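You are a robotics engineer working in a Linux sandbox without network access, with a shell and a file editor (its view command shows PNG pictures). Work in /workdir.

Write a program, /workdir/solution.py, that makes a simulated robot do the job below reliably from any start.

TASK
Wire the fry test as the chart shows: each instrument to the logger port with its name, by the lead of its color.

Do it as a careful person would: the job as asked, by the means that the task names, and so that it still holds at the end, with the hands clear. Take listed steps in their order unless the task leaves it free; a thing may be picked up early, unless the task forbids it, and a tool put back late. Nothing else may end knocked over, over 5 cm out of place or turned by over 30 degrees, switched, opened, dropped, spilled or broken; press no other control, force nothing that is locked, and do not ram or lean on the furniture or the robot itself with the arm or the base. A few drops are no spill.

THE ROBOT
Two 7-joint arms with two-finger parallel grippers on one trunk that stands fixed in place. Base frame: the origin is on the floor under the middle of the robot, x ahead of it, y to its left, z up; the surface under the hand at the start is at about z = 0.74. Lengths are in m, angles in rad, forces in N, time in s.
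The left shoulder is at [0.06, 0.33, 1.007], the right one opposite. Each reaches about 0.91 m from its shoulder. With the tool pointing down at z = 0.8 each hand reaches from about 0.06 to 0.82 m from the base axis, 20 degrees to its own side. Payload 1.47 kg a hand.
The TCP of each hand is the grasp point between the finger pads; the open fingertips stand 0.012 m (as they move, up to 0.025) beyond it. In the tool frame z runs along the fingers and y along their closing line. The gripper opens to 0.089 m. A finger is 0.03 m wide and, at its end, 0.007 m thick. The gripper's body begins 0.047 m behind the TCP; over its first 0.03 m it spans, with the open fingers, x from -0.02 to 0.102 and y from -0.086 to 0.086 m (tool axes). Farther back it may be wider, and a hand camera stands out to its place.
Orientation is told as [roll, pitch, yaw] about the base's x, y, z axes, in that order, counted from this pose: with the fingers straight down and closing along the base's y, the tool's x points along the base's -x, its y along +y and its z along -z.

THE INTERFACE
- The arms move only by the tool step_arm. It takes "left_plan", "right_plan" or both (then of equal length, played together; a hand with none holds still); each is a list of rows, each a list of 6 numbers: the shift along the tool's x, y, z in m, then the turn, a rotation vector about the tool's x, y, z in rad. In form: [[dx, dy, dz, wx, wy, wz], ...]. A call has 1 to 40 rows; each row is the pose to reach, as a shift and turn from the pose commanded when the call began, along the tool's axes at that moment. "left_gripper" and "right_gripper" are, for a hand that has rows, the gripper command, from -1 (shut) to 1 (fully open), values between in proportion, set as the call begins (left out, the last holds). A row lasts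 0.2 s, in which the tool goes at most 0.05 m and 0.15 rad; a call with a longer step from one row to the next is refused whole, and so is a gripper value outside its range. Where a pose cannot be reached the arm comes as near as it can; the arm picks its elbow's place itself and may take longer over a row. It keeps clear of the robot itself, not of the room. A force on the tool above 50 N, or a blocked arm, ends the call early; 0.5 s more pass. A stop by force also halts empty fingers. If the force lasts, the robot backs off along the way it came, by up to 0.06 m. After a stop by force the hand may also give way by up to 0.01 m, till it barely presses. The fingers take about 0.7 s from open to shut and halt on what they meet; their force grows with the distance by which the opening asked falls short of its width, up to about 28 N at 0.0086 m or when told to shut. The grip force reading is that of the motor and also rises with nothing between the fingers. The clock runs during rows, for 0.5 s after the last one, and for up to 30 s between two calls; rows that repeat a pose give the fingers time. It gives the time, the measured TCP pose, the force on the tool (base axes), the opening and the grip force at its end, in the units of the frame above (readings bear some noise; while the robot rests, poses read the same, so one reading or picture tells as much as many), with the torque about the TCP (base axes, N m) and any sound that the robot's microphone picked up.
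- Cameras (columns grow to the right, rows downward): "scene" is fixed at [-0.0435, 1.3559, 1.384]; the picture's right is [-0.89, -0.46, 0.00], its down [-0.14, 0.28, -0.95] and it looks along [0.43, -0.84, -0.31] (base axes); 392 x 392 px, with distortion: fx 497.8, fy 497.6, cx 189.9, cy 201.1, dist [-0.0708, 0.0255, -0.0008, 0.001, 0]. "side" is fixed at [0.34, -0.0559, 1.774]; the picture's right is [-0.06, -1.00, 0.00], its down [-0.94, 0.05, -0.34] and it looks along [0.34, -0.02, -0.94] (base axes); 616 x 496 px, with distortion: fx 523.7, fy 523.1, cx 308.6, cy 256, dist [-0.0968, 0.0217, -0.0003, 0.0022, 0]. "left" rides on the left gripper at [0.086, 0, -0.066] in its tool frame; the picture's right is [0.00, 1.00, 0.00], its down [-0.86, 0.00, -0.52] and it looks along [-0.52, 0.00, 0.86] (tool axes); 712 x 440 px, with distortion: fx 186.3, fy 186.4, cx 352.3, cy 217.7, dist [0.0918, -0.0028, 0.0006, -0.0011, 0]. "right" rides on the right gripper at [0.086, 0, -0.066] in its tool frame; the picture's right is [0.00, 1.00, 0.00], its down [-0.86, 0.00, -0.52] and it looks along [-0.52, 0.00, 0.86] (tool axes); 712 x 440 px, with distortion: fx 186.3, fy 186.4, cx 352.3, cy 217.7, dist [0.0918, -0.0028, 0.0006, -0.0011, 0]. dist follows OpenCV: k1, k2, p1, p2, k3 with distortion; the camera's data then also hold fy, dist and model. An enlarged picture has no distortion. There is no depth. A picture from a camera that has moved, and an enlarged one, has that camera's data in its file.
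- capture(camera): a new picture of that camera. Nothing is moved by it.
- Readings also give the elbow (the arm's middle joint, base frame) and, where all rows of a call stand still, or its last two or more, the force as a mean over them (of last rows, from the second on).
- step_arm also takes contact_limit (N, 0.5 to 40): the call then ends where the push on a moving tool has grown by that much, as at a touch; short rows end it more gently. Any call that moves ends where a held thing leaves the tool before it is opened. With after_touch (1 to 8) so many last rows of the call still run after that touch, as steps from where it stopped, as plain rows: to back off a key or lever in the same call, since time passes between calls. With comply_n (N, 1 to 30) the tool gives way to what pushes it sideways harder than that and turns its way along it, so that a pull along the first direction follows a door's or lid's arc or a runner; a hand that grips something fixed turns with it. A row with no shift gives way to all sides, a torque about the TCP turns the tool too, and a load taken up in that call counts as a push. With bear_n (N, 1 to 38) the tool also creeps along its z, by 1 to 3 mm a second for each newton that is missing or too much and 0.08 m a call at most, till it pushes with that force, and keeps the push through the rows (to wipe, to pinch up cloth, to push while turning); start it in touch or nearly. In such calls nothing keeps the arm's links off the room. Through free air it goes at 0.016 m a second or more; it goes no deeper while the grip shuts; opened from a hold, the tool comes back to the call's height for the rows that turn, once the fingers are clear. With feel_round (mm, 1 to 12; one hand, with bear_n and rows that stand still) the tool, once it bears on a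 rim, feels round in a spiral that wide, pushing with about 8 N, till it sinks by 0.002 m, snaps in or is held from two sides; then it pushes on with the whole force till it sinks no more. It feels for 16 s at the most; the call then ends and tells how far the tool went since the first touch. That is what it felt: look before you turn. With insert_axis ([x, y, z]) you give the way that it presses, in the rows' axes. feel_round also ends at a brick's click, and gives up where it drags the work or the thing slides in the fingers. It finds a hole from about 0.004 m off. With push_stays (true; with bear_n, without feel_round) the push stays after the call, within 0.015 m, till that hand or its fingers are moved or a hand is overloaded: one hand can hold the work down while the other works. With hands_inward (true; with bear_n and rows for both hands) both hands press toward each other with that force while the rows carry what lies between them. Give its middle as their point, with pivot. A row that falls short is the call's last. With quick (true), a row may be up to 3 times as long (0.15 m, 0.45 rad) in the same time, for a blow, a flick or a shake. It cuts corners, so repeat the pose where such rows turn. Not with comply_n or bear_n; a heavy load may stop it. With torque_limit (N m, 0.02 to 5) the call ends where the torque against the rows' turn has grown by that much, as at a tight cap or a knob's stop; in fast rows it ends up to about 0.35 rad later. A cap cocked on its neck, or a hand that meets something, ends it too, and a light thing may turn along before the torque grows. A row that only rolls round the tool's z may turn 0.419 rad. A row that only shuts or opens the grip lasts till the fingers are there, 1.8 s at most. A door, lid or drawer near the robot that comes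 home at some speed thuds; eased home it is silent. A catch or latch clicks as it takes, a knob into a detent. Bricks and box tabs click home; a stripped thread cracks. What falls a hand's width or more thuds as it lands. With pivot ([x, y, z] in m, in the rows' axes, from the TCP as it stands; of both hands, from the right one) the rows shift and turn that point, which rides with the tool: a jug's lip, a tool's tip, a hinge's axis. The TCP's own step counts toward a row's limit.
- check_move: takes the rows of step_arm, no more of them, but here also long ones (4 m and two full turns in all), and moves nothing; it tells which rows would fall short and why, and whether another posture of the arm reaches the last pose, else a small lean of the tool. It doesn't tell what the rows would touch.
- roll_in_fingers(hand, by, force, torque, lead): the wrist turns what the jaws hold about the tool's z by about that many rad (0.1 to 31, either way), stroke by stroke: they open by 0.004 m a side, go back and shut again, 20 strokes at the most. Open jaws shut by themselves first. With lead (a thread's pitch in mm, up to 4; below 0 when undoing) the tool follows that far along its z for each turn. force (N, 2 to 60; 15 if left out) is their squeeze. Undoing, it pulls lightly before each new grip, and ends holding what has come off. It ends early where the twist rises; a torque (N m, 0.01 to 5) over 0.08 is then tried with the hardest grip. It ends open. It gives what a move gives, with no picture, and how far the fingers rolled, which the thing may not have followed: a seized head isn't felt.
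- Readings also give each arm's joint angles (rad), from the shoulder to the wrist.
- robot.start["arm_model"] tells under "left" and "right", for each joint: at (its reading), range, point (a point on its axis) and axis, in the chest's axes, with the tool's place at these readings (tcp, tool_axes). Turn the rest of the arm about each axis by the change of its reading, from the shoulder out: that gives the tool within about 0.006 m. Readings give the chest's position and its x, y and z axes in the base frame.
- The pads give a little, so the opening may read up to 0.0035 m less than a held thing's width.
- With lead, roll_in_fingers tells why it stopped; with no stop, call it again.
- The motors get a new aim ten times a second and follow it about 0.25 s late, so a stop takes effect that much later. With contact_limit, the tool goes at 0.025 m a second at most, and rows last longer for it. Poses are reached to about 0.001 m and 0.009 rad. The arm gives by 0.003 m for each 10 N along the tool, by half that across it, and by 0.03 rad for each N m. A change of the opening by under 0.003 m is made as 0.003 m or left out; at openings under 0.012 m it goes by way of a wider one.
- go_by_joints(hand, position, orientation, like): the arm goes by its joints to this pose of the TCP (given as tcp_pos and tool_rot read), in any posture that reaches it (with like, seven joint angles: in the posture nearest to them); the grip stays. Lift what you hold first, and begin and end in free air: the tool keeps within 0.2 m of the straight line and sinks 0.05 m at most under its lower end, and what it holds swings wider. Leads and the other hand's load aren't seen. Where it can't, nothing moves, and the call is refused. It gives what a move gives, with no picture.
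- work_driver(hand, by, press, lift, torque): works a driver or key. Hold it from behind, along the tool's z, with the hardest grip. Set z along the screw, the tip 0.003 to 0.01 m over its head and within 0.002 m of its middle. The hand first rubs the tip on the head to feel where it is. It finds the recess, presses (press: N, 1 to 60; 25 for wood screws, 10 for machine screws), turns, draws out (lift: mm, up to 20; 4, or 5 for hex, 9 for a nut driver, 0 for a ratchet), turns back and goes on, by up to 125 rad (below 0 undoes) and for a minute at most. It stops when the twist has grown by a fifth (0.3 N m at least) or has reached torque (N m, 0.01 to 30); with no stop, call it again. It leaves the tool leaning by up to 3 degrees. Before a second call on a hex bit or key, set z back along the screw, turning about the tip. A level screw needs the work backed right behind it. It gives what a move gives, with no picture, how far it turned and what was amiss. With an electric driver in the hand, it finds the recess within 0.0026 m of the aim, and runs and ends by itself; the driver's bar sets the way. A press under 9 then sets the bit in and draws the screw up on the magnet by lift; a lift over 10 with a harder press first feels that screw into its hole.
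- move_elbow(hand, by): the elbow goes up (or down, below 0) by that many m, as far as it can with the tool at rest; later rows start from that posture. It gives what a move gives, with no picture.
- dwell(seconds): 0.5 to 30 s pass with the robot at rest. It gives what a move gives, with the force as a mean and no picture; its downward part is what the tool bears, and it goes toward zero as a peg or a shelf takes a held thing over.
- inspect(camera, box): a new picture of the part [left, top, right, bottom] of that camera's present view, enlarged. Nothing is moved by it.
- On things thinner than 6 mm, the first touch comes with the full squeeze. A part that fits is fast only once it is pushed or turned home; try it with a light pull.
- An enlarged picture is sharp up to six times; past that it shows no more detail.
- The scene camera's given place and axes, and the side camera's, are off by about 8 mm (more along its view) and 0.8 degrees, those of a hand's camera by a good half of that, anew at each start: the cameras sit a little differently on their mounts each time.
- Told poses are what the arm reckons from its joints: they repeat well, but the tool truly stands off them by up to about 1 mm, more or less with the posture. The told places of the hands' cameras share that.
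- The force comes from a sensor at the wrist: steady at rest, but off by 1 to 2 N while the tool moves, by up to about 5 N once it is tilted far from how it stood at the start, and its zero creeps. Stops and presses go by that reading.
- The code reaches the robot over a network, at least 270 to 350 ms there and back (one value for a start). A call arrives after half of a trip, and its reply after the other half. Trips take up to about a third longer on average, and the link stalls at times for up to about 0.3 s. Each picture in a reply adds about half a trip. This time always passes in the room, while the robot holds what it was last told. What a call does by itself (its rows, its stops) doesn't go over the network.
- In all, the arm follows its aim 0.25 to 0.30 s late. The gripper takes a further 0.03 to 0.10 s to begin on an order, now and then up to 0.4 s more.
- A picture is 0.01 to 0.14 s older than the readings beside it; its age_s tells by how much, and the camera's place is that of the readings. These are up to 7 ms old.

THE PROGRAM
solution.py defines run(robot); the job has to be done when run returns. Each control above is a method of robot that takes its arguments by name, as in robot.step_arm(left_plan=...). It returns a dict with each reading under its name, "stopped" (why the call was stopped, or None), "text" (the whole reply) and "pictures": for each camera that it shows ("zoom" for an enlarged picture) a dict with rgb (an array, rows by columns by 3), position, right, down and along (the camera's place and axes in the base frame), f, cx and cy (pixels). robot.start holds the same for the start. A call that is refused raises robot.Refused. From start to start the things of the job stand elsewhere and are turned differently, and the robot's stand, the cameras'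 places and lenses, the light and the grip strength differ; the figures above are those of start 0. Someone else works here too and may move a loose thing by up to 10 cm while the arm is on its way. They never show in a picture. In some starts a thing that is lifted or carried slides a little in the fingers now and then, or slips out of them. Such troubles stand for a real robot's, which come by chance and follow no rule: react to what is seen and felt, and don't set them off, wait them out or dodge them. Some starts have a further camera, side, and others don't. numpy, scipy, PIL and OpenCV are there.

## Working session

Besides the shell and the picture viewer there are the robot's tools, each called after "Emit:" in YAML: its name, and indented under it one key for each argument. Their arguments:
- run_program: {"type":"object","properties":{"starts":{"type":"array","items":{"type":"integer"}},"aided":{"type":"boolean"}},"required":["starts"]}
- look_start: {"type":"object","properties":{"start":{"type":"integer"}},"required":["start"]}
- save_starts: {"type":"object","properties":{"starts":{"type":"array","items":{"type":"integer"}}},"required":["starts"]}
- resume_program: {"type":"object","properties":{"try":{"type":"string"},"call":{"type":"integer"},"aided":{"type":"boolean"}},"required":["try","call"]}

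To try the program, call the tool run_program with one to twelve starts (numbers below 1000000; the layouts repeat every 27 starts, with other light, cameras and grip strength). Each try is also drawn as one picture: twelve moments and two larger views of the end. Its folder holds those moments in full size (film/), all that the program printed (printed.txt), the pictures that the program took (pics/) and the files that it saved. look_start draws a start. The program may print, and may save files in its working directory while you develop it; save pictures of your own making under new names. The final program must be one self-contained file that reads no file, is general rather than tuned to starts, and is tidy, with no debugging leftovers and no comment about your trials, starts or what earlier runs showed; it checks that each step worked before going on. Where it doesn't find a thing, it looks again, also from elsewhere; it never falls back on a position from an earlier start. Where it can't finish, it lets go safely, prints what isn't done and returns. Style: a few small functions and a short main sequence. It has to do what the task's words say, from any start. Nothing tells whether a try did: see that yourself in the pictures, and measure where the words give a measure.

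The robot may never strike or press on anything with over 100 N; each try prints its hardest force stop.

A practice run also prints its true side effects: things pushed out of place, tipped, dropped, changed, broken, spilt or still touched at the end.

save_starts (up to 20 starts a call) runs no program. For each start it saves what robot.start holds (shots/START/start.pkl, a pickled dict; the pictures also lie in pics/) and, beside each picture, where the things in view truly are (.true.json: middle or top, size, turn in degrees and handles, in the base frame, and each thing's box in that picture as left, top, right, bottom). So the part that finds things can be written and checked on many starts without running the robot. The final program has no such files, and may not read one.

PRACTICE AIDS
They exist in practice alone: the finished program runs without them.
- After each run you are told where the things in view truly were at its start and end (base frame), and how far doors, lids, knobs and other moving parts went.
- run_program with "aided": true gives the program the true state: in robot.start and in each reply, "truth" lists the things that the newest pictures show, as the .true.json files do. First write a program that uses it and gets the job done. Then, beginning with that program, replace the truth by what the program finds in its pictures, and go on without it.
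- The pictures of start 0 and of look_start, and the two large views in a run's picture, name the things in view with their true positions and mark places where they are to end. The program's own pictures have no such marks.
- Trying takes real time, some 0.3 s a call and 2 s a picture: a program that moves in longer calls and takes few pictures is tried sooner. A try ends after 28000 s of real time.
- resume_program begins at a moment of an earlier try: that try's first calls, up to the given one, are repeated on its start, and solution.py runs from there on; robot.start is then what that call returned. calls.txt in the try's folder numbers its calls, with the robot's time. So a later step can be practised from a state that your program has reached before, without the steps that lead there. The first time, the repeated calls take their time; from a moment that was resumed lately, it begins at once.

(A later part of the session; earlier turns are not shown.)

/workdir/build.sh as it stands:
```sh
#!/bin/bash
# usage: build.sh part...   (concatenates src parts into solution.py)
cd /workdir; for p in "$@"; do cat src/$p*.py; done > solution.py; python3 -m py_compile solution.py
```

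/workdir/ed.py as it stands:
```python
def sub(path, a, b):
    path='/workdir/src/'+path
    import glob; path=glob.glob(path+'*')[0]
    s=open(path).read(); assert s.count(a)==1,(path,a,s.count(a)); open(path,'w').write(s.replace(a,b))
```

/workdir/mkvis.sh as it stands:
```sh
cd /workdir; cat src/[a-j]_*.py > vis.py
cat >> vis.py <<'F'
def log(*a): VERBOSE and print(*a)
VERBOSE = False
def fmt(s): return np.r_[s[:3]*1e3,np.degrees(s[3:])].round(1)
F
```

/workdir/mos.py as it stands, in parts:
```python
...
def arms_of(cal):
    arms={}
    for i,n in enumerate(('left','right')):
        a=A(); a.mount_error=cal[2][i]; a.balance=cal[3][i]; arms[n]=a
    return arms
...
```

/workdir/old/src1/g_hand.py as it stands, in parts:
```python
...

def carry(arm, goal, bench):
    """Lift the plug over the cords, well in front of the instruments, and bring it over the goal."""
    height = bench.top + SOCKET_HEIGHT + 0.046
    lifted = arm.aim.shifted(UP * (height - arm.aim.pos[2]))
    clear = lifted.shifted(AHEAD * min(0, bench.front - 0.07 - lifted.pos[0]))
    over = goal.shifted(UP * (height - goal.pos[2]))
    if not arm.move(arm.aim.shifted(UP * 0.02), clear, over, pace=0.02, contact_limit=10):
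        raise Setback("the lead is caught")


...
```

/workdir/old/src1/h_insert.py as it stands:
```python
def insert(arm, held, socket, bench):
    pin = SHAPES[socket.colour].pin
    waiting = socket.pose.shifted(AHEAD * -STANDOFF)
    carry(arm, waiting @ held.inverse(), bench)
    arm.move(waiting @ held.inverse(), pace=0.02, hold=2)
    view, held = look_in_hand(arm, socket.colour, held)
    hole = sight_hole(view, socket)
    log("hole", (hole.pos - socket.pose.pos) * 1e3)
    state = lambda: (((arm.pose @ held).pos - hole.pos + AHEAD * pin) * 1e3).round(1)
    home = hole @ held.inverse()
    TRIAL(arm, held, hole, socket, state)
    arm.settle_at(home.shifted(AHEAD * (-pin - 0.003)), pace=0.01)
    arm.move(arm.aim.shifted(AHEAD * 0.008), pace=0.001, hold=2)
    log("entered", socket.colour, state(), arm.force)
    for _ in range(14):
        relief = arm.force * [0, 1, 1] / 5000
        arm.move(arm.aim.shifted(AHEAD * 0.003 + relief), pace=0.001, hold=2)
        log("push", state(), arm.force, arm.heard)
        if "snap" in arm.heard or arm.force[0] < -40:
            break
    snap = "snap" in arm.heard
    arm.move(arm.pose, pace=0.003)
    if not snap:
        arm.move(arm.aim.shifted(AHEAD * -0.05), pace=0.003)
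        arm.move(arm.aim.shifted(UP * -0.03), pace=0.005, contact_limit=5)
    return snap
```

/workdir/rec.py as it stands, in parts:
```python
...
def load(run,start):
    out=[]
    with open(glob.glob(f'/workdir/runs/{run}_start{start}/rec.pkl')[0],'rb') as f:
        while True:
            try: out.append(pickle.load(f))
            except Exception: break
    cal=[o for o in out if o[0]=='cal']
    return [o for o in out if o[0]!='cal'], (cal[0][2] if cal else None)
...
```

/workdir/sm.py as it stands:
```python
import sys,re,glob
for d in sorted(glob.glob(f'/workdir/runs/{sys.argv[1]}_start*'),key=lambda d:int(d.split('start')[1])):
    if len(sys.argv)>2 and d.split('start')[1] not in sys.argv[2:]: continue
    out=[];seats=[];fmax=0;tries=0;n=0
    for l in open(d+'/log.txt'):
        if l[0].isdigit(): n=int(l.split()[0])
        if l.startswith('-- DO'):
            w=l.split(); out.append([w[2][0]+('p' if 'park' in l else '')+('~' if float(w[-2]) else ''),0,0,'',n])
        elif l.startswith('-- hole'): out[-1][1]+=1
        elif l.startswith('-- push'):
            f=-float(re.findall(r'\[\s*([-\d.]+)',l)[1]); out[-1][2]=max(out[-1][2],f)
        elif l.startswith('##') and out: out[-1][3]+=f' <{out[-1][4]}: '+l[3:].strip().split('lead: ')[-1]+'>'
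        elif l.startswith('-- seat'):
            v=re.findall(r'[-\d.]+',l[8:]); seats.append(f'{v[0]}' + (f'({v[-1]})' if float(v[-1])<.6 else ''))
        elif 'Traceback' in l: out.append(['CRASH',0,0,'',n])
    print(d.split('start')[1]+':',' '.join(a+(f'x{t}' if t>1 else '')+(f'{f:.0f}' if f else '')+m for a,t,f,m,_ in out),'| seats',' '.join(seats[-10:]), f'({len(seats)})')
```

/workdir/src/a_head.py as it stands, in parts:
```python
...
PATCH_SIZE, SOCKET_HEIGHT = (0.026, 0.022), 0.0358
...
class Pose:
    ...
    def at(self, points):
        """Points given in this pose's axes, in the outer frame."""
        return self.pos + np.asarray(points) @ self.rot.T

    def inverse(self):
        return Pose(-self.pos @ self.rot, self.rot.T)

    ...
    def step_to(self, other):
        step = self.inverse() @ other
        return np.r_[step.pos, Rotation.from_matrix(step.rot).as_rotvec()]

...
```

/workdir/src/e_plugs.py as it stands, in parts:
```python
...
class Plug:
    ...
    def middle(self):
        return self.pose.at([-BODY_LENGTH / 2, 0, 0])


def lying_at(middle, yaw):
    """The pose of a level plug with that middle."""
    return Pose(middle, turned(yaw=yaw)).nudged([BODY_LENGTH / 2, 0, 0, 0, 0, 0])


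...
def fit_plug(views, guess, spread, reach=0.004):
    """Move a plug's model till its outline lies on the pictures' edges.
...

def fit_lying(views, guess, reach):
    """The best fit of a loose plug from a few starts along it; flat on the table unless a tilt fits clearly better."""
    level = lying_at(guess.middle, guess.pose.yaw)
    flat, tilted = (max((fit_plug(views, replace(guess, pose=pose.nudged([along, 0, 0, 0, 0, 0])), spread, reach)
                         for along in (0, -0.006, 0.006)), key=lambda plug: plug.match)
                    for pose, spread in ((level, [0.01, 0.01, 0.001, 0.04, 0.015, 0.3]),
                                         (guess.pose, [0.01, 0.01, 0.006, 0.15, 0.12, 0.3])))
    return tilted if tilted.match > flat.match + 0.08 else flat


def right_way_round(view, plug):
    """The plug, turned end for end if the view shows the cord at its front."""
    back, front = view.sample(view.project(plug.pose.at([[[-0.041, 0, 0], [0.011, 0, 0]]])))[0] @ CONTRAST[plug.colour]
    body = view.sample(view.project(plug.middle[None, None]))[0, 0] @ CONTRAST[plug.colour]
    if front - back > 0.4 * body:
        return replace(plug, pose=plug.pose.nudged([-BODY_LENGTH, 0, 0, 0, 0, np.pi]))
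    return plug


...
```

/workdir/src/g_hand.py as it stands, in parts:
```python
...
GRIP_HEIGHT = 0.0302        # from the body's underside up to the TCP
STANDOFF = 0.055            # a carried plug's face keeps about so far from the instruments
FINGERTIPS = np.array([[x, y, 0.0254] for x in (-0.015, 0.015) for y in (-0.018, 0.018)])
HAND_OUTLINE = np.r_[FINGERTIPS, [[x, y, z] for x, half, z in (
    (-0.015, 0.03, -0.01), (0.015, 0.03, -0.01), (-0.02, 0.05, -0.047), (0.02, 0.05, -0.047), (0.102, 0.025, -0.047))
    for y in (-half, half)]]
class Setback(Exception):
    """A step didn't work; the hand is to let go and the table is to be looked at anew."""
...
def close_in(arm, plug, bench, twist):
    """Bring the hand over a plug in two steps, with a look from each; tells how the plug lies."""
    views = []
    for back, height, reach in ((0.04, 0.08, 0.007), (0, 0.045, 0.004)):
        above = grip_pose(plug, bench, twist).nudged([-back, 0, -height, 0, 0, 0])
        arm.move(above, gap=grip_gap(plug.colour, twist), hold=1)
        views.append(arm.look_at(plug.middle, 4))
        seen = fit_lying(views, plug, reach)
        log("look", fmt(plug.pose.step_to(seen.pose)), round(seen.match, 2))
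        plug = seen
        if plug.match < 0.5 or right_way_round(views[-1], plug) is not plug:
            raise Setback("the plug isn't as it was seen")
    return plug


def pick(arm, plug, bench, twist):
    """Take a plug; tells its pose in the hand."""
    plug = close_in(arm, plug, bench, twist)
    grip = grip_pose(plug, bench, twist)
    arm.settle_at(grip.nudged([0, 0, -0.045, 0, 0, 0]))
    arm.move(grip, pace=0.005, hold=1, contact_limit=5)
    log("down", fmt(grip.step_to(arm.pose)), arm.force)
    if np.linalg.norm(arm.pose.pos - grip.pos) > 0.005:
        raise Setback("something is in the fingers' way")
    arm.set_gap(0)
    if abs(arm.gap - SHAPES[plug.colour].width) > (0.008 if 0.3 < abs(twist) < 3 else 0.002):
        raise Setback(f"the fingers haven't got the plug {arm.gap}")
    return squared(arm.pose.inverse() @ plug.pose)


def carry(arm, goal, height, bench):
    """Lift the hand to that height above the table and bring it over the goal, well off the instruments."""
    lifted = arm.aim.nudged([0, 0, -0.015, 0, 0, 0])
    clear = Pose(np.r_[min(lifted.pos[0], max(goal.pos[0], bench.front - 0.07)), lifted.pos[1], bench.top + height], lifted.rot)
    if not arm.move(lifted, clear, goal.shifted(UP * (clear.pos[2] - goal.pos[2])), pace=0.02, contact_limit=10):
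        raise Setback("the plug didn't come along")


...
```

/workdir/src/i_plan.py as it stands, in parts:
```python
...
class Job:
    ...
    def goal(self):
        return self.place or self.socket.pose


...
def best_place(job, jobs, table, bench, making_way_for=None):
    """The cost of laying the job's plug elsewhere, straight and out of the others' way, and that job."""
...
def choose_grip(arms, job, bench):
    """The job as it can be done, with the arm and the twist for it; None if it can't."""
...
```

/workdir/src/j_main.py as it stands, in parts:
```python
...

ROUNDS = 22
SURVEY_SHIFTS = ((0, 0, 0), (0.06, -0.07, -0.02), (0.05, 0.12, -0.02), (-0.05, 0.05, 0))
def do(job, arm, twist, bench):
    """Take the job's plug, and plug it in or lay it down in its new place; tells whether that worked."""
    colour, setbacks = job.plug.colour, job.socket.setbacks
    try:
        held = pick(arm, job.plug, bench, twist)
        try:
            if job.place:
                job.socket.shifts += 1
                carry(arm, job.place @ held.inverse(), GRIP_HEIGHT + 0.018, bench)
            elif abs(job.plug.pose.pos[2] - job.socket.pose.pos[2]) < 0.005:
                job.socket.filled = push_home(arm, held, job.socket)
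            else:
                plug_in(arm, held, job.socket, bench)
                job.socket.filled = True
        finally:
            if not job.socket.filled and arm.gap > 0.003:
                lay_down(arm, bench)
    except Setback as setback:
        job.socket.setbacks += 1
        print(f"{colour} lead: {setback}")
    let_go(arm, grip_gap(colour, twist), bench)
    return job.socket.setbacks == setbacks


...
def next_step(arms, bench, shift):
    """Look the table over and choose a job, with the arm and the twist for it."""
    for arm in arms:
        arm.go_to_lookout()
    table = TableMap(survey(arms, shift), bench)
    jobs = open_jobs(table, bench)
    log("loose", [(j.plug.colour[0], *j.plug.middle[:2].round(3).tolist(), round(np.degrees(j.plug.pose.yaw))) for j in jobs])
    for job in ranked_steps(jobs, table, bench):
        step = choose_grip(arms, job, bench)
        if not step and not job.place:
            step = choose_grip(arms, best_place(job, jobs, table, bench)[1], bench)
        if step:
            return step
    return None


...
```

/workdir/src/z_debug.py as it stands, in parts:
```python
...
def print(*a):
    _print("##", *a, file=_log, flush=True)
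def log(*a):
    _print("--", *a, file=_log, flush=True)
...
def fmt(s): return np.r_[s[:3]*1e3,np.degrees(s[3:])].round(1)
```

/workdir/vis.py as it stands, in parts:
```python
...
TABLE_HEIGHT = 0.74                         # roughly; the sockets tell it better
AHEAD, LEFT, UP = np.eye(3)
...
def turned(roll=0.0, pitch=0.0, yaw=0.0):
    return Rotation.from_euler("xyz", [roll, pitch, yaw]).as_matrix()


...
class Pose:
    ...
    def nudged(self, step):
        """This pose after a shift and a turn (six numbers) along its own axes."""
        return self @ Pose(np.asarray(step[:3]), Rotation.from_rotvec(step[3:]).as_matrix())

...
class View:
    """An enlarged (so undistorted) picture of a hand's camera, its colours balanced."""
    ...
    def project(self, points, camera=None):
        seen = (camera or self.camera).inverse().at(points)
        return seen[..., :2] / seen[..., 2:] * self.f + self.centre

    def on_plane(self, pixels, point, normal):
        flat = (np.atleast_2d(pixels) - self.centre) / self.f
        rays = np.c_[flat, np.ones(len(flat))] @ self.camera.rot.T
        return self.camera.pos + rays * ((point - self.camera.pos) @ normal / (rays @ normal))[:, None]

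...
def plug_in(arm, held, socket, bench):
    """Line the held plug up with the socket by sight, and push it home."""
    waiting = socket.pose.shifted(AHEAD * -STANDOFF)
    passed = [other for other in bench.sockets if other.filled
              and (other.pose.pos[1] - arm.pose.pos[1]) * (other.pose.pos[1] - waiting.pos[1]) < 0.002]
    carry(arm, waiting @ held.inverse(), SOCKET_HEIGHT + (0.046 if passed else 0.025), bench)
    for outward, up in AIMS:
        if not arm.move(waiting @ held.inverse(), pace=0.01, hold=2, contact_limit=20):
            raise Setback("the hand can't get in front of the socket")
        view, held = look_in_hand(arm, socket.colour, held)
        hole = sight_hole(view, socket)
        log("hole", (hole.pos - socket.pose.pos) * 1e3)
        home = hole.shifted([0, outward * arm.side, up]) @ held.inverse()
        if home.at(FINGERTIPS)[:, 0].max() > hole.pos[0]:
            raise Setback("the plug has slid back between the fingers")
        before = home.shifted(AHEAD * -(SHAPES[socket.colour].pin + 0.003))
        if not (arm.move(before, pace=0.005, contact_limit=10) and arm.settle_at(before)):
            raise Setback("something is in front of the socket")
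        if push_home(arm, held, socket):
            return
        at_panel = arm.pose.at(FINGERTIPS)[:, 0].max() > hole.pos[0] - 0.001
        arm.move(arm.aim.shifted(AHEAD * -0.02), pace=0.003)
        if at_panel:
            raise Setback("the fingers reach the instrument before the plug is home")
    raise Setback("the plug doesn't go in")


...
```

View /workdir/v/a.png

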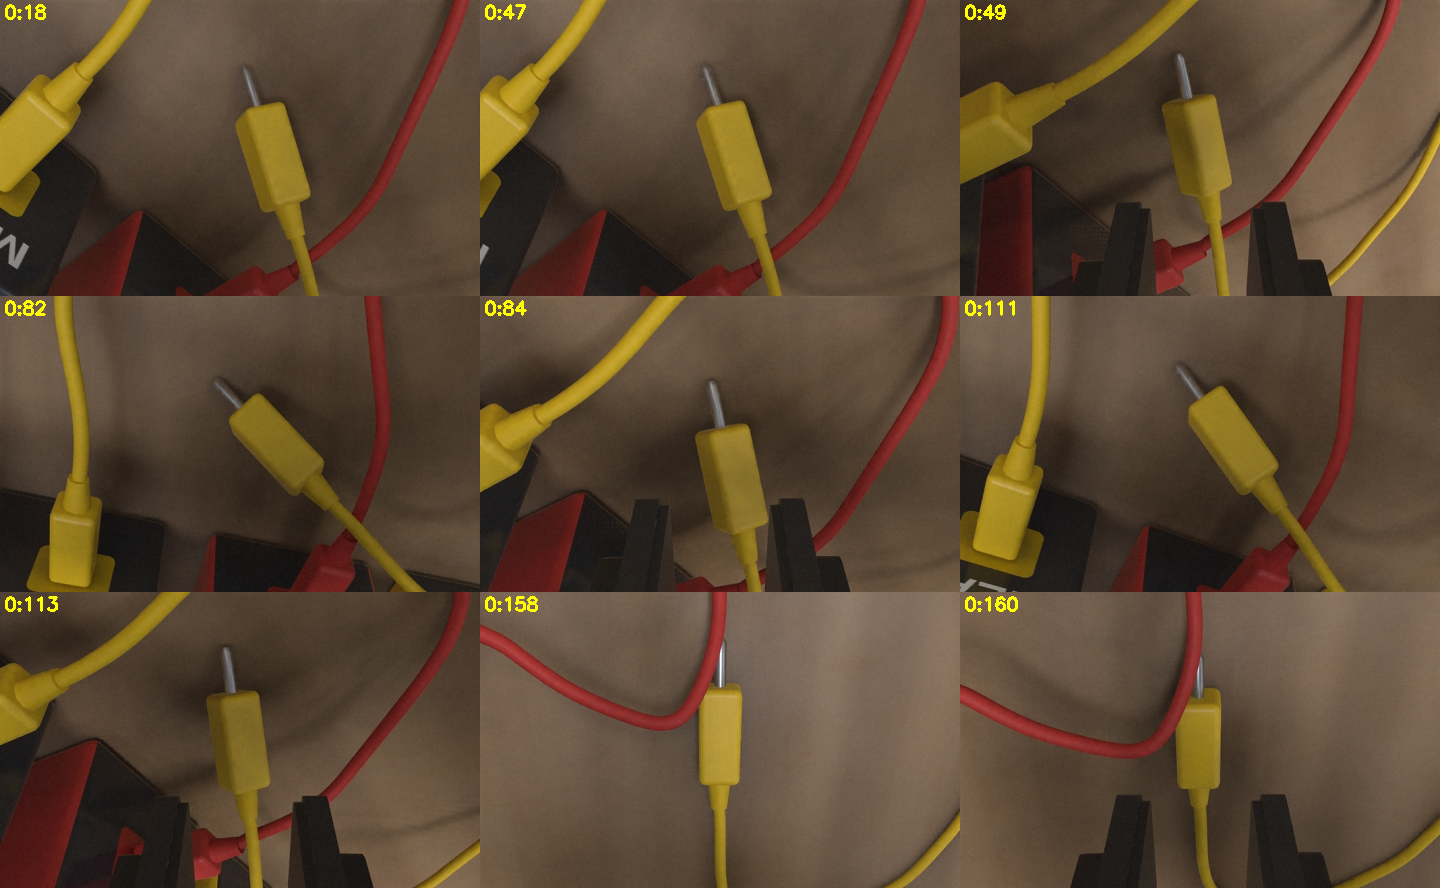

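```bash
cd /workdir && python3 - <<'E'
from ed import sub
import re
s=open('src/e_plugs.py').read()
a=s.index('def fit_lying'); b=s.index('def right_way_round')
s=s[:a]+'''def fit_lying(views, guess, reach):
    """The best fit of a loose plug: flat on the table, unless tilted or leaning on its pin fits clearly better."""
    def best(pose, spread):
        starts = (replace(guess, pose=pose.nudged([along, 0, 0, 0, 0, 0])) for along in (0, -0.006, 0.006))
        return max((fit_plug(views, start, spread, reach) for start in starts), key=lambda plug: plug.match)

    flat = best(lying_at(guess.middle, guess.pose.yaw), [0.01, 0.01, 0.001, 0.04, 0.015, 0.3])
    poses = [guess.pose]
    if flat.match < 0.8:
        raised = views[-1].on_plane(views[-1].project(flat.middle), UP * (TABLE_HEIGHT + 0.017), UP)[0]
        poses += [lying_at(raised, flat.pose.yaw, 0.45)]
    tilted = max((best(pose, [0.01, 0.01, 0.006, 0.15, 0.12, 0.3]) for pose in poses), key=lambda plug: plug.match)
    return tilted if tilted.match > flat.match + 0.08 else flat


'''+s[b:]
open('src/e_plugs.py','w').write(s)
sub('e_','''def lying_at(middle, yaw):
    """The pose of a level plug with that middle."""
    return Pose(middle, turned(yaw=yaw))''','''def lying_at(middle, yaw, pitch=0.0):
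    """The pose of a plug with that middle."""
    return Pose(middle, turned(0, pitch, yaw))''')
E
sh mkvis.sh; cat > t_lean.py <<'E'
import vis,time
from vis import *
from rec import load
from mos import arms_of
np.set_printoptions(precision=3,suppress=True,linewidth=200)
o,cal=load('013','0'); arms=arms_of(cal)
V=lambda i:View(o[i][2]['pictures']['zoom'],arms['left'])
for ids,(x,y,yaw) in (((18,49),(.670,.103,-130)),((47,49),(.666,.107,-130)),((82,84),(.67,.099,-164)),((111,113),(.672,.102,-154))):
    p=Plug('yellow',lying_at(np.array([x,y,.7465]),np.radians(yaw))); vs=[]
    for i,r in zip(ids,(.007,.004)):
        vs.append(V(i)); t=time.time(); p=fit_lying(vs,p,r)
        print(i,p.middle,Rotation.from_matrix(p.pose.rot).as_euler('xyz',degrees=True).round(),round(p.match,2),round(time.time()-t,1))
E
python3 t_lean.py
```

```text
18 [0.675 0.111 0.747] [   0.   -0. -114.] 0.3 0.4
49 [0.675 0.111 0.747] [   0.    0. -114.] 0.19 0.5
47 [0.66  0.108 0.76 ] [ -15.   29. -110.] 0.94 0.3
49 [0.661 0.108 0.759] [ -46.   38. -108.] 0.97 0.5
82 [0.66  0.109 0.76 ] [  13.   25. -114.] 0.94 0.3
84 [0.662 0.109 0.758] [   5.    1. -121.] 0.69 0.4
111 [0.661 0.109 0.76 ] [   4.   28. -112.] 0.94 0.3
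113 [0.661 0.109 0.759] [   2.    0. -119.] 0.64 0.5
```

```bash
cd /workdir && python3 - <<'E'
from ed import sub
sub('g_','''        seen = fit_lying(views, plug, reach)
        log("look", fmt(plug.pose.step_to(seen.pose)), round(seen.match, 2))
        plug = seen
''','''        seen = fit_lying(views, plug, reach)
        log("look", fmt(plug.pose.step_to(seen.pose)), round(seen.match, 2))
        plug = seen
        if plug.pose.rot[2, 2] < np.cos(MOST_TILT):
            plug = replace(plug, pose=lying_at(plug.middle, plug.pose.yaw))
''')
sub('g_','''STANDOFF = 0.055 ''','''MOST_TILT = 0.25            # a plug that is tilted by more is taken as if it lay level
STANDOFF = 0.055 ''')
sub('g_','''def pick(arm, plug, bench, twist):
    """Take a plug; tells its pose in the hand."""''','''def pick(arm, plug, bench, twist, askew):
    """Take a plug, which may sit askew by so much between the pads; tells its pose in the hand."""''')
sub('g_','''> (0.008 if 0.3 < abs(twist) < 3 else 0.002):
        raise Setback(f"the fingers haven't got the plug {arm.gap}")''','''> askew:
        raise Setback("the fingers haven't got the plug")''')
sub('g_','''def carry(arm, goal, height, bench):
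    """Lift the hand to that height above the table and bring it over the goal, well off the instruments."""
    lifted = arm.aim.nudged([0, 0, -0.015, 0, 0, 0])
    clear = Pose(np.r_[min(lifted.pos[0], max(goal.pos[0], bench.front - 0.07)), lifted.pos[1], bench.top + height], lifted.rot)
''','''def carry(arm, goal, bench):
    """Lift the hand and bring it over the goal, well off the instruments and above the plugs in them."""
    lifted = arm.aim.nudged([0, 0, -0.015, 0, 0, 0])
    passes = any(socket.filled and (socket.pose.pos[1] - lifted.pos[1]) * (socket.pose.pos[1] - goal.pos[1]) < 0.002
                 for socket in bench.sockets)
    height = bench.top + SOCKET_HEIGHT + (0.046 if passes else 0.025)
    clear = Pose(np.r_[min(lifted.pos[0], max(goal.pos[0], bench.front - 0.07)), lifted.pos[1], height], lifted.rot)
''')
sub('h_','''    passed = [other for other in bench.sockets if other.filled
              and (other.pose.pos[1] - arm.pose.pos[1]) * (other.pose.pos[1] - waiting.pos[1]) < 0.002]
    carry(arm, waiting @ held.inverse(), SOCKET_HEIGHT + (0.046 if passed else 0.025), bench)
''','''    carry(arm, waiting @ held.inverse(), bench)
''')
sub('h_','''        if home.at(FINGERTIPS)[:, 0].max() > hole.pos[0]:
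            raise Setback("the plug has slid back between the fingers")''','''        if home.at(HAND_OUTLINE)[:, 0].max() > hole.pos[0]:
            raise Setback("the plug has shifted between the fingers")''')
sub('j_','held = pick(arm, job.plug, bench, twist)','held = pick(arm, job.plug, bench, twist, askew=0.008 if job.place else 0.002)')
sub('j_','carry(arm, job.place @ held.inverse(), GRIP_HEIGHT + 0.018, bench)','carry(arm, job.place @ held.inverse(), bench)')
sub('j_','''        step = choose_grip(arms, job, bench)
        if not step and not job.place:
            step = choose_grip(arms, best_place(job, jobs, table, bench)[1], bench)
        if step:
            return step
''','''        options = [job] if job.place else [job, best_place(job, jobs, table, bench)[1]]
        if job.socket.setbacks >= 2 * (job.socket.shifts + 1):      # a fresh place may help
            options.reverse()
        for option in options:
            step = choose_grip(arms, option, bench)
            if step:
                return step
''')
sub('j_','ROUNDS = 22','ROUNDS = 32')
E
./build.sh a_ b_ c_ d_ e_ f_ g_ h_ i_ j_ z_
```

```text
(no output)
```

Emit:
run_program:
  starts: [14,15,17,19,20,21,22,23,24,25,26,0]

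```text
start 14: the program ran to its end; ended at 807 s after 454 calls; force stops 0; side effects: none; picture: runs/014_start14/film.png
truly, at the start (base frame, m): yellow lead middle [0.54, 0.262, 0.743]; yellow plug middle [0.594, 0.429, 0.746], turned -80.0 degrees; yellow plug middle [0.648, 0.123, 0.746], turned -80.0 degrees; red lead middle [0.616, 0.314, 0.743]; red plug middle [0.667, 0.426, 0.746], turned -88.0 degrees; red plug middle [0.673, 0.206, 0.746], turned -88.0 degrees; green lead middle [0.59, -0.156, 0.743]; green plug middle [0.651, -0.044, 0.746], turned -94.0 degrees; green plug middle [0.637, -0.274, 0.746], turned -94.0 degrees; white lead middle [0.555, -0.149, 0.743]; white plug middle [0.636, 0.011, 0.745], turned -91.0 degrees; white plug middle [0.632, -0.311, 0.745], turned -91.0 degrees; blue lead middle [0.501, -0.146, 0.742]; blue plug middle [0.591, 0.071, 0.745], turned -85.0 degrees; blue plug middle [0.625, -0.346, 0.745], turned -85.0 degrees
truly, at the end (base frame, m): yellow lead middle [0.588, 0.235, 0.757]; yellow plug middle [0.703, 0.32, 0.776], turned -90.0 degrees; yellow plug middle [0.703, 0.154, 0.776], turned -90.0 degrees; red lead middle [0.621, 0.171, 0.765]; red plug middle [0.703, 0.235, 0.776], turned -91.0 degrees; red plug middle [0.703, 0.112, 0.776], turned -89.0 degrees; green lead middle [0.624, -0.011, 0.766]; green plug middle [0.702, 0.07, 0.776], turned -91.0 degrees; green plug middle [0.703, -0.095, 0.776], turned -90.0 degrees; white lead middle [0.591, -0.078, 0.757]; white plug middle [0.7, 0.028, 0.776], turned -90.0 degrees; white plug middle [0.7, -0.185, 0.776], turned -90.0 degrees; blue lead middle [0.556, -0.149, 0.754]; blue plug middle [0.7, -0.014, 0.776], turned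 -91.0 degrees; blue plug middle [0.7, -0.275, 0.777], turned -89.0 degrees

start 15: the program ran to its end; ended at 828 s after 471 calls; force stops 0; side effects: none; picture: runs/014_start15/film.png
truly, at the start (base frame, m): yellow lead middle [0.553, 0.206, 0.743]; yellow plug middle [0.638, 0.36, 0.746], turned -91.0 degrees; yellow plug middle [0.634, 0.05, 0.746], turned -91.0 degrees; red lead middle [0.603, 0.194, 0.743]; red plug middle [0.661, 0.302, 0.746], turned -92.0 degrees; red plug middle [0.653, 0.082, 0.746], turned -92.0 degrees; green lead middle [0.605, -0.197, 0.743]; green plug middle [0.66, -0.082, 0.746], turned -90.0 degrees; green plug middle [0.659, -0.312, 0.746], turned -90.0 degrees; white lead middle [0.566, -0.206, 0.743]; white plug middle [0.62, -0.035, 0.745], turned -82.0 degrees; white plug middle [0.668, -0.354, 0.745], turned -82.0 degrees; blue lead middle [0.539, -0.203, 0.743]; blue plug middle [0.628, 0.014, 0.745], turned -85.0 degrees; blue plug middle [0.663, -0.402, 0.745], turned -85.0 degrees
truly, at the end (base frame, m): yellow lead middle [0.589, 0.185, 0.757]; yellow plug middle [0.703, 0.27, 0.777], turned -90.0 degrees; yellow plug middle [0.703, 0.104, 0.776], turned -90.0 degrees; red lead middle [0.621, 0.121, 0.764]; red plug middle [0.703, 0.185, 0.776], turned -90.0 degrees; red plug middle [0.703, 0.062, 0.776], turned -89.0 degrees; green lead middle [0.624, -0.061, 0.766]; green plug middle [0.703, 0.02, 0.776], turned -91.0 degrees; green plug middle [0.703, -0.145, 0.776], turned -89.0 degrees; white lead middle [0.591, -0.132, 0.757]; white plug middle [0.7, -0.022, 0.776], turned -90.0 degrees; white plug middle [0.7, -0.235, 0.776], turned -90.0 degrees; blue lead middle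 [0.557, -0.201, 0.753]; blue plug middle [0.7, -0.064, 0.776], turned -90.0 degrees; blue plug middle [0.7, -0.325, 0.777], turned -90.0 degrees

start 17: the program ran to its end; ended at 868 s after 471 calls; force stops 0; side effects: none; picture: runs/014_start17/film.png
truly, at the start (base frame, m): yellow lead middle [0.517, 0.235, 0.743]; yellow plug middle [0.627, 0.372, 0.746], turned -101.0 degrees; yellow plug middle [0.569, 0.067, 0.746], turned -101.0 degrees; red lead middle [0.584, 0.18, 0.743]; red plug middle [0.602, 0.301, 0.746], turned -73.0 degrees; red plug middle [0.668, 0.091, 0.746], turned -73.0 degrees; green lead middle [0.597, -0.194, 0.743]; green plug middle [0.662, -0.085, 0.746], turned -95.0 degrees; green plug middle [0.64, -0.314, 0.746], turned -95.0 degrees; white lead middle [0.555, -0.212, 0.743]; white plug middle [0.63, -0.048, 0.745], turned -88.0 degrees; white plug middle [0.639, -0.37, 0.745], turned -88.0 degrees; blue lead middle [0.517, -0.19, 0.743]; blue plug middle [0.644, 0.007, 0.745], turned -96.0 degrees; blue plug middle [0.603, -0.409, 0.745], turned -96.0 degrees
truly, at the end (base frame, m): yellow lead middle [0.589, 0.184, 0.758]; yellow plug middle [0.703, 0.27, 0.776], turned -90.0 degrees; yellow plug middle [0.703, 0.104, 0.776], turned -90.0 degrees; red lead middle [0.642, 0.144, 0.761]; red plug middle [0.703, 0.185, 0.777], turned -90.0 degrees; red plug middle [0.703, 0.062, 0.776], turned -90.0 degrees; green lead middle [0.624, -0.061, 0.767]; green plug middle [0.703, 0.02, 0.776], turned -91.0 degrees; green plug middle [0.703, -0.145, 0.776], turned -90.0 degrees; white lead middle [0.591, -0.127, 0.756]; white plug middle [0.7, -0.022, 0.776], turned -91.0 degrees; white plug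 middle [0.7, -0.235, 0.776], turned -91.0 degrees; blue lead middle [0.556, -0.198, 0.753]; blue plug middle [0.7, -0.064, 0.776], turned -91.0 degrees; blue plug middle [0.7, -0.325, 0.776], turned -90.0 degrees

start 19: the program ran to its end; ended at 849 s after 455 calls; force stops 0; side effects: none; picture: runs/014_start19/film.png
truly, at the start (base frame, m): yellow lead middle [0.522, 0.177, 0.743]; yellow plug middle [0.552, 0.35, 0.746], turned -72.0 degrees; yellow plug middle [0.648, 0.055, 0.746], turned -72.0 degrees; red lead middle [0.638, 0.282, 0.743]; red plug middle [0.716, 0.376, 0.746], turned -104.0 degrees; red plug middle [0.664, 0.162, 0.746], turned -104.0 degrees; green lead middle [0.59, -0.2, 0.743]; green plug middle [0.628, -0.079, 0.746], turned -82.0 degrees; green plug middle [0.659, -0.307, 0.746], turned -82.0 degrees; white lead middle [0.532, -0.187, 0.743]; white plug middle [0.608, -0.025, 0.745], turned -89.0 degrees; white plug middle [0.615, -0.347, 0.745], turned -89.0 degrees; blue lead middle [0.488, -0.209, 0.735]; blue plug middle [0.554, 0.016, 0.745], turned -79.0 degrees; blue plug middle [0.633, -0.394, 0.745], turned -79.0 degrees
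truly, at the end (base frame, m): yellow lead middle [0.589, 0.185, 0.757]; yellow plug middle [0.703, 0.27, 0.776], turned -90.0 degrees; yellow plug middle [0.703, 0.104, 0.776], turned -90.0 degrees; red lead middle [0.621, 0.121, 0.765]; red plug middle [0.703, 0.185, 0.776], turned -91.0 degrees; red plug middle [0.703, 0.062, 0.776], turned -89.0 degrees; green lead middle [0.624, -0.061, 0.767]; green plug middle [0.703, 0.02, 0.776], turned -91.0 degrees; green plug middle [0.703, -0.145, 0.776], turned -89.0 degrees; white lead middle [0.591, -0.13, 0.757]; white plug middle [0.7, -0.022, 0.776], turned -90.0 degrees; white plug middle [0.7, -0.235, 0.776], turned -89.0 degrees; blue lead middle [0.557, -0.199, 0.754]; blue plug middle [0.7, -0.064, 0.776], turned -91.0 degrees; blue plug middle [0.7, -0.325, 0.777], turned -90.0 degrees

start 20: the program ran to its end; ended at 869 s after 491 calls; force stops 0; side effects: none; picture: runs/014_start20/film.png
truly, at the start (base frame, m): yellow lead middle [0.547, 0.276, 0.743]; yellow plug middle [0.63, 0.431, 0.746], turned -90.0 degrees; yellow plug middle [0.628, 0.121, 0.746], turned -90.0 degrees; red lead middle [0.616, 0.278, 0.743]; red plug middle [0.674, 0.385, 0.746], turned -93.0 degrees; red plug middle [0.664, 0.166, 0.746], turned -93.0 degrees; green lead middle [0.592, -0.155, 0.743]; green plug middle [0.656, -0.045, 0.746], turned -95.0 degrees; green plug middle [0.636, -0.274, 0.746], turned -95.0 degrees; white lead middle [0.558, -0.159, 0.743]; white plug middle [0.636, 0.003, 0.745], turned -89.0 degrees; white plug middle [0.639, -0.319, 0.745], turned -89.0 degrees; blue lead middle [0.493, -0.157, 0.733]; blue plug middle [0.588, 0.057, 0.745], turned -87.0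 degrees; blue plug middle [0.613, -0.36, 0.745], turned -87.0 degrees
truly, at the end (base frame, m): yellow lead middle [0.588, 0.236, 0.757]; yellow plug middle [0.703, 0.32, 0.777], turned -90.0 degrees; yellow plug middle [0.703, 0.154, 0.776], turned -90.0 degrees; red lead middle [0.621, 0.171, 0.764]; red plug middle [0.703, 0.235, 0.776], turned -91.0 degrees; red plug middle [0.703, 0.112, 0.776], turned -89.0 degrees; green lead middle [0.624, -0.011, 0.767]; green plug middle [0.703, 0.07, 0.776], turned -91.0 degrees; green plug middle [0.703, -0.095, 0.776], turned -90.0 degrees; white lead middle [0.591, -0.076, 0.758]; white plug middle [0.7, 0.028, 0.776], turned -91.0 degrees; white plug middle [0.699, -0.185, 0.777], turned -90.0 degrees; blue lead middle [0.556, -0.149, 0.753]; blue plug middle [0.7, -0.014, 0.776], turned -91.0 degrees; blue plug middle [0.7, -0.275, 0.777], turned -90.0 degrees

start 21: the program ran to its end; ended at 903 s after 505 calls; force stops 0; side effects: none; picture: runs/014_start21/film.png
truly, at the start (base frame, m): yellow lead middle [0.597, 0.243, 0.743]; yellow plug middle [0.706, 0.381, 0.746], turned -100.0 degrees; yellow plug middle [0.65, 0.076, 0.746], turned -100.0 degrees; red lead middle [0.613, 0.232, 0.743]; red plug middle [0.667, 0.342, 0.746], turned -90.0 degrees; red plug middle [0.666, 0.122, 0.746], turned -90.0 degrees; green lead middle [0.596, -0.214, 0.743]; green plug middle [0.647, -0.097, 0.746], turned -88.0 degrees; green plug middle [0.653, -0.327, 0.746], turned -88.0 degrees; white lead middle [0.542, -0.203, 0.743]; white plug middle [0.632, -0.048, 0.745], turned -94.0 degrees; white plug middle [0.611, -0.369, 0.745], turned -94.0 degrees; blue lead middle [0.519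, -0.213, 0.743]; blue plug middle [0.602, 0.006, 0.745], turned -84.0 degrees; blue plug middle [0.649, -0.409, 0.745], turned -83.0 degrees
truly, at the end (base frame, m): yellow lead middle [0.588, 0.185, 0.757]; yellow plug middle [0.703, 0.27, 0.776], turned -90.0 degrees; yellow plug middle [0.703, 0.104, 0.776], turned -90.0 degrees; red lead middle [0.621, 0.121, 0.764]; red plug middle [0.703, 0.185, 0.776], turned -91.0 degrees; red plug middle [0.703, 0.062, 0.776], turned -89.0 degrees; green lead middle [0.624, -0.061, 0.766]; green plug middle [0.703, 0.02, 0.776], turned -91.0 degrees; green plug middle [0.703, -0.145, 0.776], turned -89.0 degrees; white lead middle [0.591, -0.131, 0.758]; white plug middle [0.7, -0.022, 0.776], turned -91.0 degrees; white plug middle [0.7, -0.235, 0.777], turned -90.0 degrees; blue lead middle [0.556, -0.2, 0.754]; blue plug middle [0.7, -0.064, 0.776], turned -91.0 degrees; blue plug middle [0.7, -0.325, 0.777], turned -90.0 degrees

start 22: the program ran to its end; ended at 812 s after 459 calls; force stops 0; side effects: none; picture: runs/014_start22/film.png
truly, at the start (base frame, m): yellow lead middle [0.497, 0.146, 0.742]; yellow plug middle [0.552, 0.313, 0.746], turned -80.0 degrees; yellow plug middle [0.604, 0.008, 0.746], turned -80.0 degrees; red lead middle [0.593, 0.195, 0.743]; red plug middle [0.662, 0.296, 0.746], turned -98.0 degrees; red plug middle [0.63, 0.079, 0.746], turned -98.0 degrees; green lead middle [0.61, -0.264, 0.743]; green plug middle [0.664, -0.148, 0.746], turned -90.0 degrees; green plug middle [0.664, -0.379, 0.746], turned -90.0 degrees; white lead middle [0.533, -0.259, 0.743]; white plug middle [0.607, -0.096, 0.745], turned -88.0 degrees; white plug middle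 [0.618, -0.418, 0.745], turned -88.0 degrees; blue lead middle [0.509, -0.244, 0.743]; blue plug middle [0.62, -0.037, 0.745], turned -91.0 degrees; blue plug middle [0.612, -0.455, 0.745], turned -91.0 degrees
truly, at the end (base frame, m): yellow lead middle [0.589, 0.135, 0.757]; yellow plug middle [0.703, 0.22, 0.777], turned -90.0 degrees; yellow plug middle [0.703, 0.054, 0.776], turned -90.0 degrees; red lead middle [0.621, 0.071, 0.764]; red plug middle [0.703, 0.135, 0.776], turned -91.0 degrees; red plug middle [0.703, 0.012, 0.776], turned -89.0 degrees; green lead middle [0.623, -0.111, 0.767]; green plug middle [0.702, -0.03, 0.776], turned -91.0 degrees; green plug middle [0.703, -0.195, 0.776], turned -90.0 degrees; white lead middle [0.591, -0.177, 0.757]; white plug middle [0.7, -0.072, 0.776], turned -91.0 degrees; white plug middle [0.7, -0.285, 0.776], turned -90.0 degrees; blue lead middle [0.556, -0.249, 0.753]; blue plug middle [0.7, -0.114, 0.776], turned -91.0 degrees; blue plug middle [0.7, -0.375, 0.776], turned -90.0 degrees

start 23: the program ran to its end; ended at 870 s after 489 calls; force stops 0; side effects: none; picture: runs/014_start23/film.png
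truly, at the start (base frame, m): yellow lead middle [0.531, 0.119, 0.743]; yellow plug middle [0.614, 0.274, 0.746], turned -90.0 degrees; yellow plug middle [0.612, -0.036, 0.746], turned -90.0 degrees; red lead middle [0.634, 0.15, 0.743]; red plug middle [0.709, 0.246, 0.746], turned -102.0 degrees; red plug middle [0.663, 0.031, 0.746], turned -102.0 degrees; green lead middle [0.575, -0.285, 0.743]; green plug middle [0.649, -0.182, 0.746], turned -100.0 degrees; green plug middle [0.608, -0.408, 0.746], turned -100.0 degrees; white lead middle [0.551, -0.283, 0.743]; white plug middle [0.66, -0.14, 0.745], turned -101.0 degrees; white plug middle [0.598, -0.456, 0.745], turned -101.0 degrees; blue lead middle [0.493, -0.294, 0.735]; blue plug middle [0.619, -0.095, 0.745], turned -95.0 degrees; blue plug middle [0.583, -0.511, 0.745], turned -95.0 degrees
truly, at the end (base frame, m): yellow lead middle [0.589, 0.085, 0.757]; yellow plug middle [0.703, 0.17, 0.776], turned -90.0 degrees; yellow plug middle [0.703, 0.004, 0.776], turned -90.0 degrees; red lead middle [0.621, 0.021, 0.764]; red plug middle [0.703, 0.085, 0.776], turned -91.0 degrees; red plug middle [0.703, -0.038, 0.776], turned -89.0 degrees; green lead middle [0.624, -0.161, 0.765]; green plug middle [0.703, -0.08, 0.776], turned -91.0 degrees; green plug middle [0.703, -0.245, 0.776], turned -90.0 degrees; white lead middle [0.591, -0.228, 0.757]; white plug middle [0.7, -0.122, 0.776], turned -91.0 degrees; white plug middle [0.7, -0.335, 0.777], turned -90.0 degrees; blue lead middle [0.556, -0.294, 0.753]; blue plug middle [0.7, -0.164, 0.776], turned -91.0 degrees; blue plug middle [0.7, -0.425, 0.776], turned -90.0 degrees

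start 24: the program ran to its end; ended at 839 s after 467 calls; force stops 0; side effects: none; picture: runs/014_start24/film.png
truly, at the start (base frame, m): yellow lead middle [0.507, 0.136, 0.742]; yellow plug middle [0.544, 0.307, 0.746], turned -74.0 degrees; yellow plug middle [0.628, 0.009, 0.746], turned -74.0 degrees; red lead middle [0.593, 0.237, 0.743]; red plug middle [0.686, 0.316, 0.746], turned -114.0 degrees; red plug middle [0.597, 0.114, 0.746], turned -114.0 degrees; green lead middle [0.564, -0.233, 0.743]; green plug middle [0.636, -0.128, 0.746], turned -99.0 degrees; green plug middle [0.599, -0.355, 0.746], turned -99.0 degrees; white lead middle [0.554, -0.241, 0.743]; white plug middle [0.64, -0.084, 0.745], turned -93.0 degrees; white plug middle [0.626, -0.406, 0.745], turned -92.0 degrees; blue lead middle [0.476, -0.251, 0.71]; blue plug middle [0.556, -0.035, 0.747], turned -80.0 degrees; blue plug middle [0.595, -0.449, 0.746], turned -91.0 degrees
truly, at the end (base frame, m): yellow lead middle [0.589, 0.135, 0.757]; yellow plug middle [0.703, 0.22, 0.776], turned -90.0 degrees; yellow plug middle [0.703, 0.054, 0.776], turned -90.0 degrees; red lead middle [0.621, 0.071, 0.764]; red plug middle [0.703, 0.135, 0.776], turned -91.0 degrees; red plug middle [0.703, 0.012, 0.776], turned -89.0 degrees; green lead middle [0.624, -0.111, 0.768]; green plug middle [0.703, -0.03, 0.776], turned -91.0 degrees; green plug middle [0.703, -0.195, 0.776], turned -90.0 degrees; white lead middle [0.591, -0.177, 0.757]; white plug middle [0.7, -0.072, 0.776], turned -91.0 degrees; white plug middle [0.7, -0.285, 0.776], turned -90.0 degrees; blue lead middle [0.556, -0.245, 0.753]; blue plug middle [0.7, -0.114, 0.776], turned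 -91.0 degrees; blue plug middle [0.7, -0.375, 0.776], turned -91.0 degrees

start 25: the program ran to its end; ended at 762 s after 425 calls; force stops 0; side effects: none; picture: runs/014_start25/film.png
truly, at the start (base frame, m): yellow lead middle [0.545, 0.204, 0.743]; yellow plug middle [0.601, 0.371, 0.746], turned -81.0 degrees; yellow plug middle [0.652, 0.065, 0.746], turned -81.0 degrees; red lead middle [0.615, 0.28, 0.743]; red plug middle [0.686, 0.379, 0.746], turned -100.0 degrees; red plug middle [0.65, 0.162, 0.746], turned -100.0 degrees; green lead middle [0.568, -0.142, 0.744]; green plug middle [0.586, -0.015, 0.746], turned -73.0 degrees; green plug middle [0.648, -0.252, 0.746], turned -90.0 degrees; white lead middle [0.555, -0.181, 0.743]; white plug middle [0.662, -0.037, 0.745], turned -101.0 degrees; white plug middle [0.595, -0.352, 0.745], turned -101.0 degrees; blue lead middle [0.515, -0.182, 0.743]; blue plug middle [0.626, 0.025, 0.745], turned -91.0 degrees; blue plug middle [0.618, -0.393, 0.745], turned -91.0 degrees
truly, at the end (base frame, m): yellow lead middle [0.589, 0.186, 0.757]; yellow plug middle [0.703, 0.27, 0.777], turned -91.0 degrees; yellow plug middle [0.703, 0.104, 0.776], turned -90.0 degrees; red lead middle [0.621, 0.121, 0.764]; red plug middle [0.703, 0.185, 0.776], turned -91.0 degrees; red plug middle [0.703, 0.062, 0.776], turned -89.0 degrees; green lead middle [0.624, -0.06, 0.765]; green plug middle [0.703, 0.02, 0.776], turned -91.0 degrees; green plug middle [0.703, -0.145, 0.776], turned -90.0 degrees; white lead middle [0.591, -0.129, 0.757]; white plug middle [0.7, -0.022, 0.776], turned -91.0 degrees; white plug middle [0.7, -0.235, 0.777], turned -90.0 degrees; blue lead middle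 [0.556, -0.199, 0.754]; blue plug middle [0.7, -0.064, 0.776], turned -91.0 degrees; blue plug middle [0.7, -0.325, 0.777], turned -90.0 degrees

start 26: the program ran to its end; ended at 817 s after 467 calls; force stops 0; side effects: none; picture: runs/014_start26/film.png
truly, at the start (base frame, m): yellow lead middle [0.53, 0.135, 0.743]; yellow plug middle [0.582, 0.302, 0.746], turned -79.0 degrees; yellow plug middle [0.64, -0.002, 0.746], turned -79.0 degrees; red lead middle [0.65, 0.199, 0.743]; red plug middle [0.731, 0.291, 0.746], turned -106.0 degrees; red plug middle [0.672, 0.079, 0.746], turned -106.0 degrees; green lead middle [0.571, -0.261, 0.745]; green plug middle [0.612, -0.145, 0.747], turned -89.0 degrees; green plug middle [0.639, -0.37, 0.746], turned -86.0 degrees; white lead middle [0.572, -0.237, 0.743]; white plug middle [0.672, -0.088, 0.745], turned -97.0 degrees; white plug middle [0.63, -0.407, 0.745], turned -98.0 degrees; blue lead middle [0.507, -0.265, 0.742]; blue plug middle [0.595, -0.047, 0.745], turned -85.0 degrees; blue plug middle [0.633, -0.464, 0.745], turned -85.0 degrees
truly, at the end (base frame, m): yellow lead middle [0.588, 0.135, 0.757]; yellow plug middle [0.703, 0.22, 0.776], turned -90.0 degrees; yellow plug middle [0.703, 0.054, 0.776], turned -90.0 degrees; red lead middle [0.621, 0.071, 0.765]; red plug middle [0.703, 0.135, 0.776], turned -91.0 degrees; red plug middle [0.703, 0.012, 0.776], turned -89.0 degrees; green lead middle [0.624, -0.111, 0.766]; green plug middle [0.703, -0.03, 0.776], turned -91.0 degrees; green plug middle [0.703, -0.195, 0.776], turned -89.0 degrees; white lead middle [0.591, -0.182, 0.758]; white plug middle [0.7, -0.072, 0.776], turned -91.0 degrees; white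 plug middle [0.7, -0.285, 0.777], turned -89.0 degrees; blue lead middle [0.557, -0.251, 0.753]; blue plug middle [0.7, -0.114, 0.776], turned -90.0 degrees; blue plug middle [0.7, -0.375, 0.777], turned -90.0 degrees

start 0: the program ran to its end; ended at 872 s after 490 calls; force stops 0; side effects: none; picture: runs/014_start0/film.png
truly, at the start (base frame, m): yellow lead middle [0.542, 0.11, 0.744]; yellow plug middle [0.665, 0.235, 0.747], turned -106.0 degrees; yellow plug middle [0.577, -0.062, 0.747], turned -106.0 degrees; red lead middle [0.596, 0.222, 0.743]; red plug middle [0.682, 0.309, 0.746], turned -109.0 degrees; red plug middle [0.612, 0.101, 0.746], turned -109.0 degrees; green lead middle [0.588, -0.235, 0.743]; green plug middle [0.651, -0.125, 0.746], turned -95.0 degrees; green plug middle [0.631, -0.354, 0.746], turned -95.0 degrees; white lead middle [0.566, -0.24, 0.743]; white plug middle [0.65, -0.081, 0.745], turned -92.0 degrees; white plug middle [0.641, -0.403, 0.745], turned -92.0 degrees; blue lead middle [0.506, -0.214, 0.741]; blue plug middle [0.652, -0.031, 0.745], turned -102.0 degrees; blue plug middle [0.568, -0.441, 0.745], turned -102.0 degrees
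truly, at the end (base frame, m): yellow lead middle [0.612, 0.125, 0.757]; yellow plug middle [0.703, 0.22, 0.776], turned -90.0 degrees; yellow plug middle [0.703, 0.054, 0.776], turned -89.0 degrees; red lead middle [0.623, 0.079, 0.759]; red plug middle [0.703, 0.135, 0.776], turned -90.0 degrees; red plug middle [0.703, 0.012, 0.776], turned -89.0 degrees; green lead middle [0.624, -0.111, 0.768]; green plug middle [0.703, -0.03, 0.776], turned -91.0 degrees; green plug middle [0.703, -0.195, 0.776], turned -89.0 degrees; white lead middle [0.591, -0.177, 0.758]; white plug middle [0.7, -0.072, 0.776], turned -90.0 degrees; white plug middle [0.7, -0.285, 0.777], turned -90.0 degrees; blue lead middle [0.556, -0.239, 0.753]; blue plug middle [0.7, -0.114, 0.776], turned -90.0 degrees; blue plug middle [0.7, -0.375, 0.777], turned -90.0 degrees
```

```bash
cd /workdir && python3 sm.py 014 | cut -c1-220; rm -rf old/src3; cp -r src old/src3; df -h /workdir | tail -1; du -sh runs
```

```text
0: w18 r23 y15 gp b16 g23 g18 wx321 y~37 b11 r <413: something is in the fingers' way> r19 | seats 0.4 -0. 0.5 0.1 -0. 0.3 0.7 0.4 0.6 0.5 (10)
14: w19 y26 r24 gp b14 g21 r22 g28 w19 y19 b27 | seats 0.2 -0.1 0.3 -0.1 -0.2 -0.5 -0.1 0.5 0.4 0.7 (10)
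15: w15 rp y15 r20 gp b14 g17 g20 r20 w15 y24 b16 | seats 0.5 0.4 0.4 0.4 0.2 -0.1 0.1 0.3 0.8 1. (10)
17: r20 y23 bp w14 gp b29 g14 g24 r26 w11 y15 b18 | seats 0.4 0. 0.7 0.5 0.1 0.4 0.6 0.5 0.9 0.9 (10)
19: gp w18 y27 b24 r24 g25 g20 r26 w16 y20 b17 | seats -0.3 -1. -0. -0.8 -0.4 -0.3 -0.3 -0.4 0. 0.5 (10)
20: w15 rp y27 r19 gp b18 g18 r16 g29 wx239 y21 b20 | seats 0.3 -1.5 0. -0.5 -0.6 0.1 0.2 0.3 0.4 0.5 (10)
21: rp y22 gp bp w15 b27 g15 r29 g14 r20 wx233 y21 b16 | seats -0.4 -0.1 0.3 0.2 0.3 0.7 0.9 0.7 0.6 1.3 (10)
22: w24 b28 g25 rp y25 r20 g28 r26 w15 y32 b12 | seats -0.1 -0.5 0. -0.4 -0.8 -1. 0.5 0.6 0.7 1.1 (10)
23: bp w16 gp b22 g20 rp y22 r14 g15 r16 w14 y14 b18 | seats 0. -0.1 0.9 0.5 -0.1 1. 0.5 0.2 0.4 0.8 (10)
24: gp w23 b18 rp y19 r19 g15 g28 r18 w17 y26 b17 | seats 0.7 0.4 0.6 0.6 0. 0.4 0.3 0.2 0.5 0.7 (10)
25: y20 w18 b16 g19 r19 r18 g27 w14 y27 b16 | seats 0.6 0.5 1.2 0.8 0.9 -0.4 -0.1 -0.1 -0.2 0.6 (10)
26: rp y25 r16 gp w18 b16 g13 g21 r24 w23 y16 b16 | seats 0.1 -0.1 0.6 0. -0.3 0.1 0.5 0.7 0.5 0.8 (10)
/dev/vda        252G   11G   71G  13% /
6.9G	runs
```

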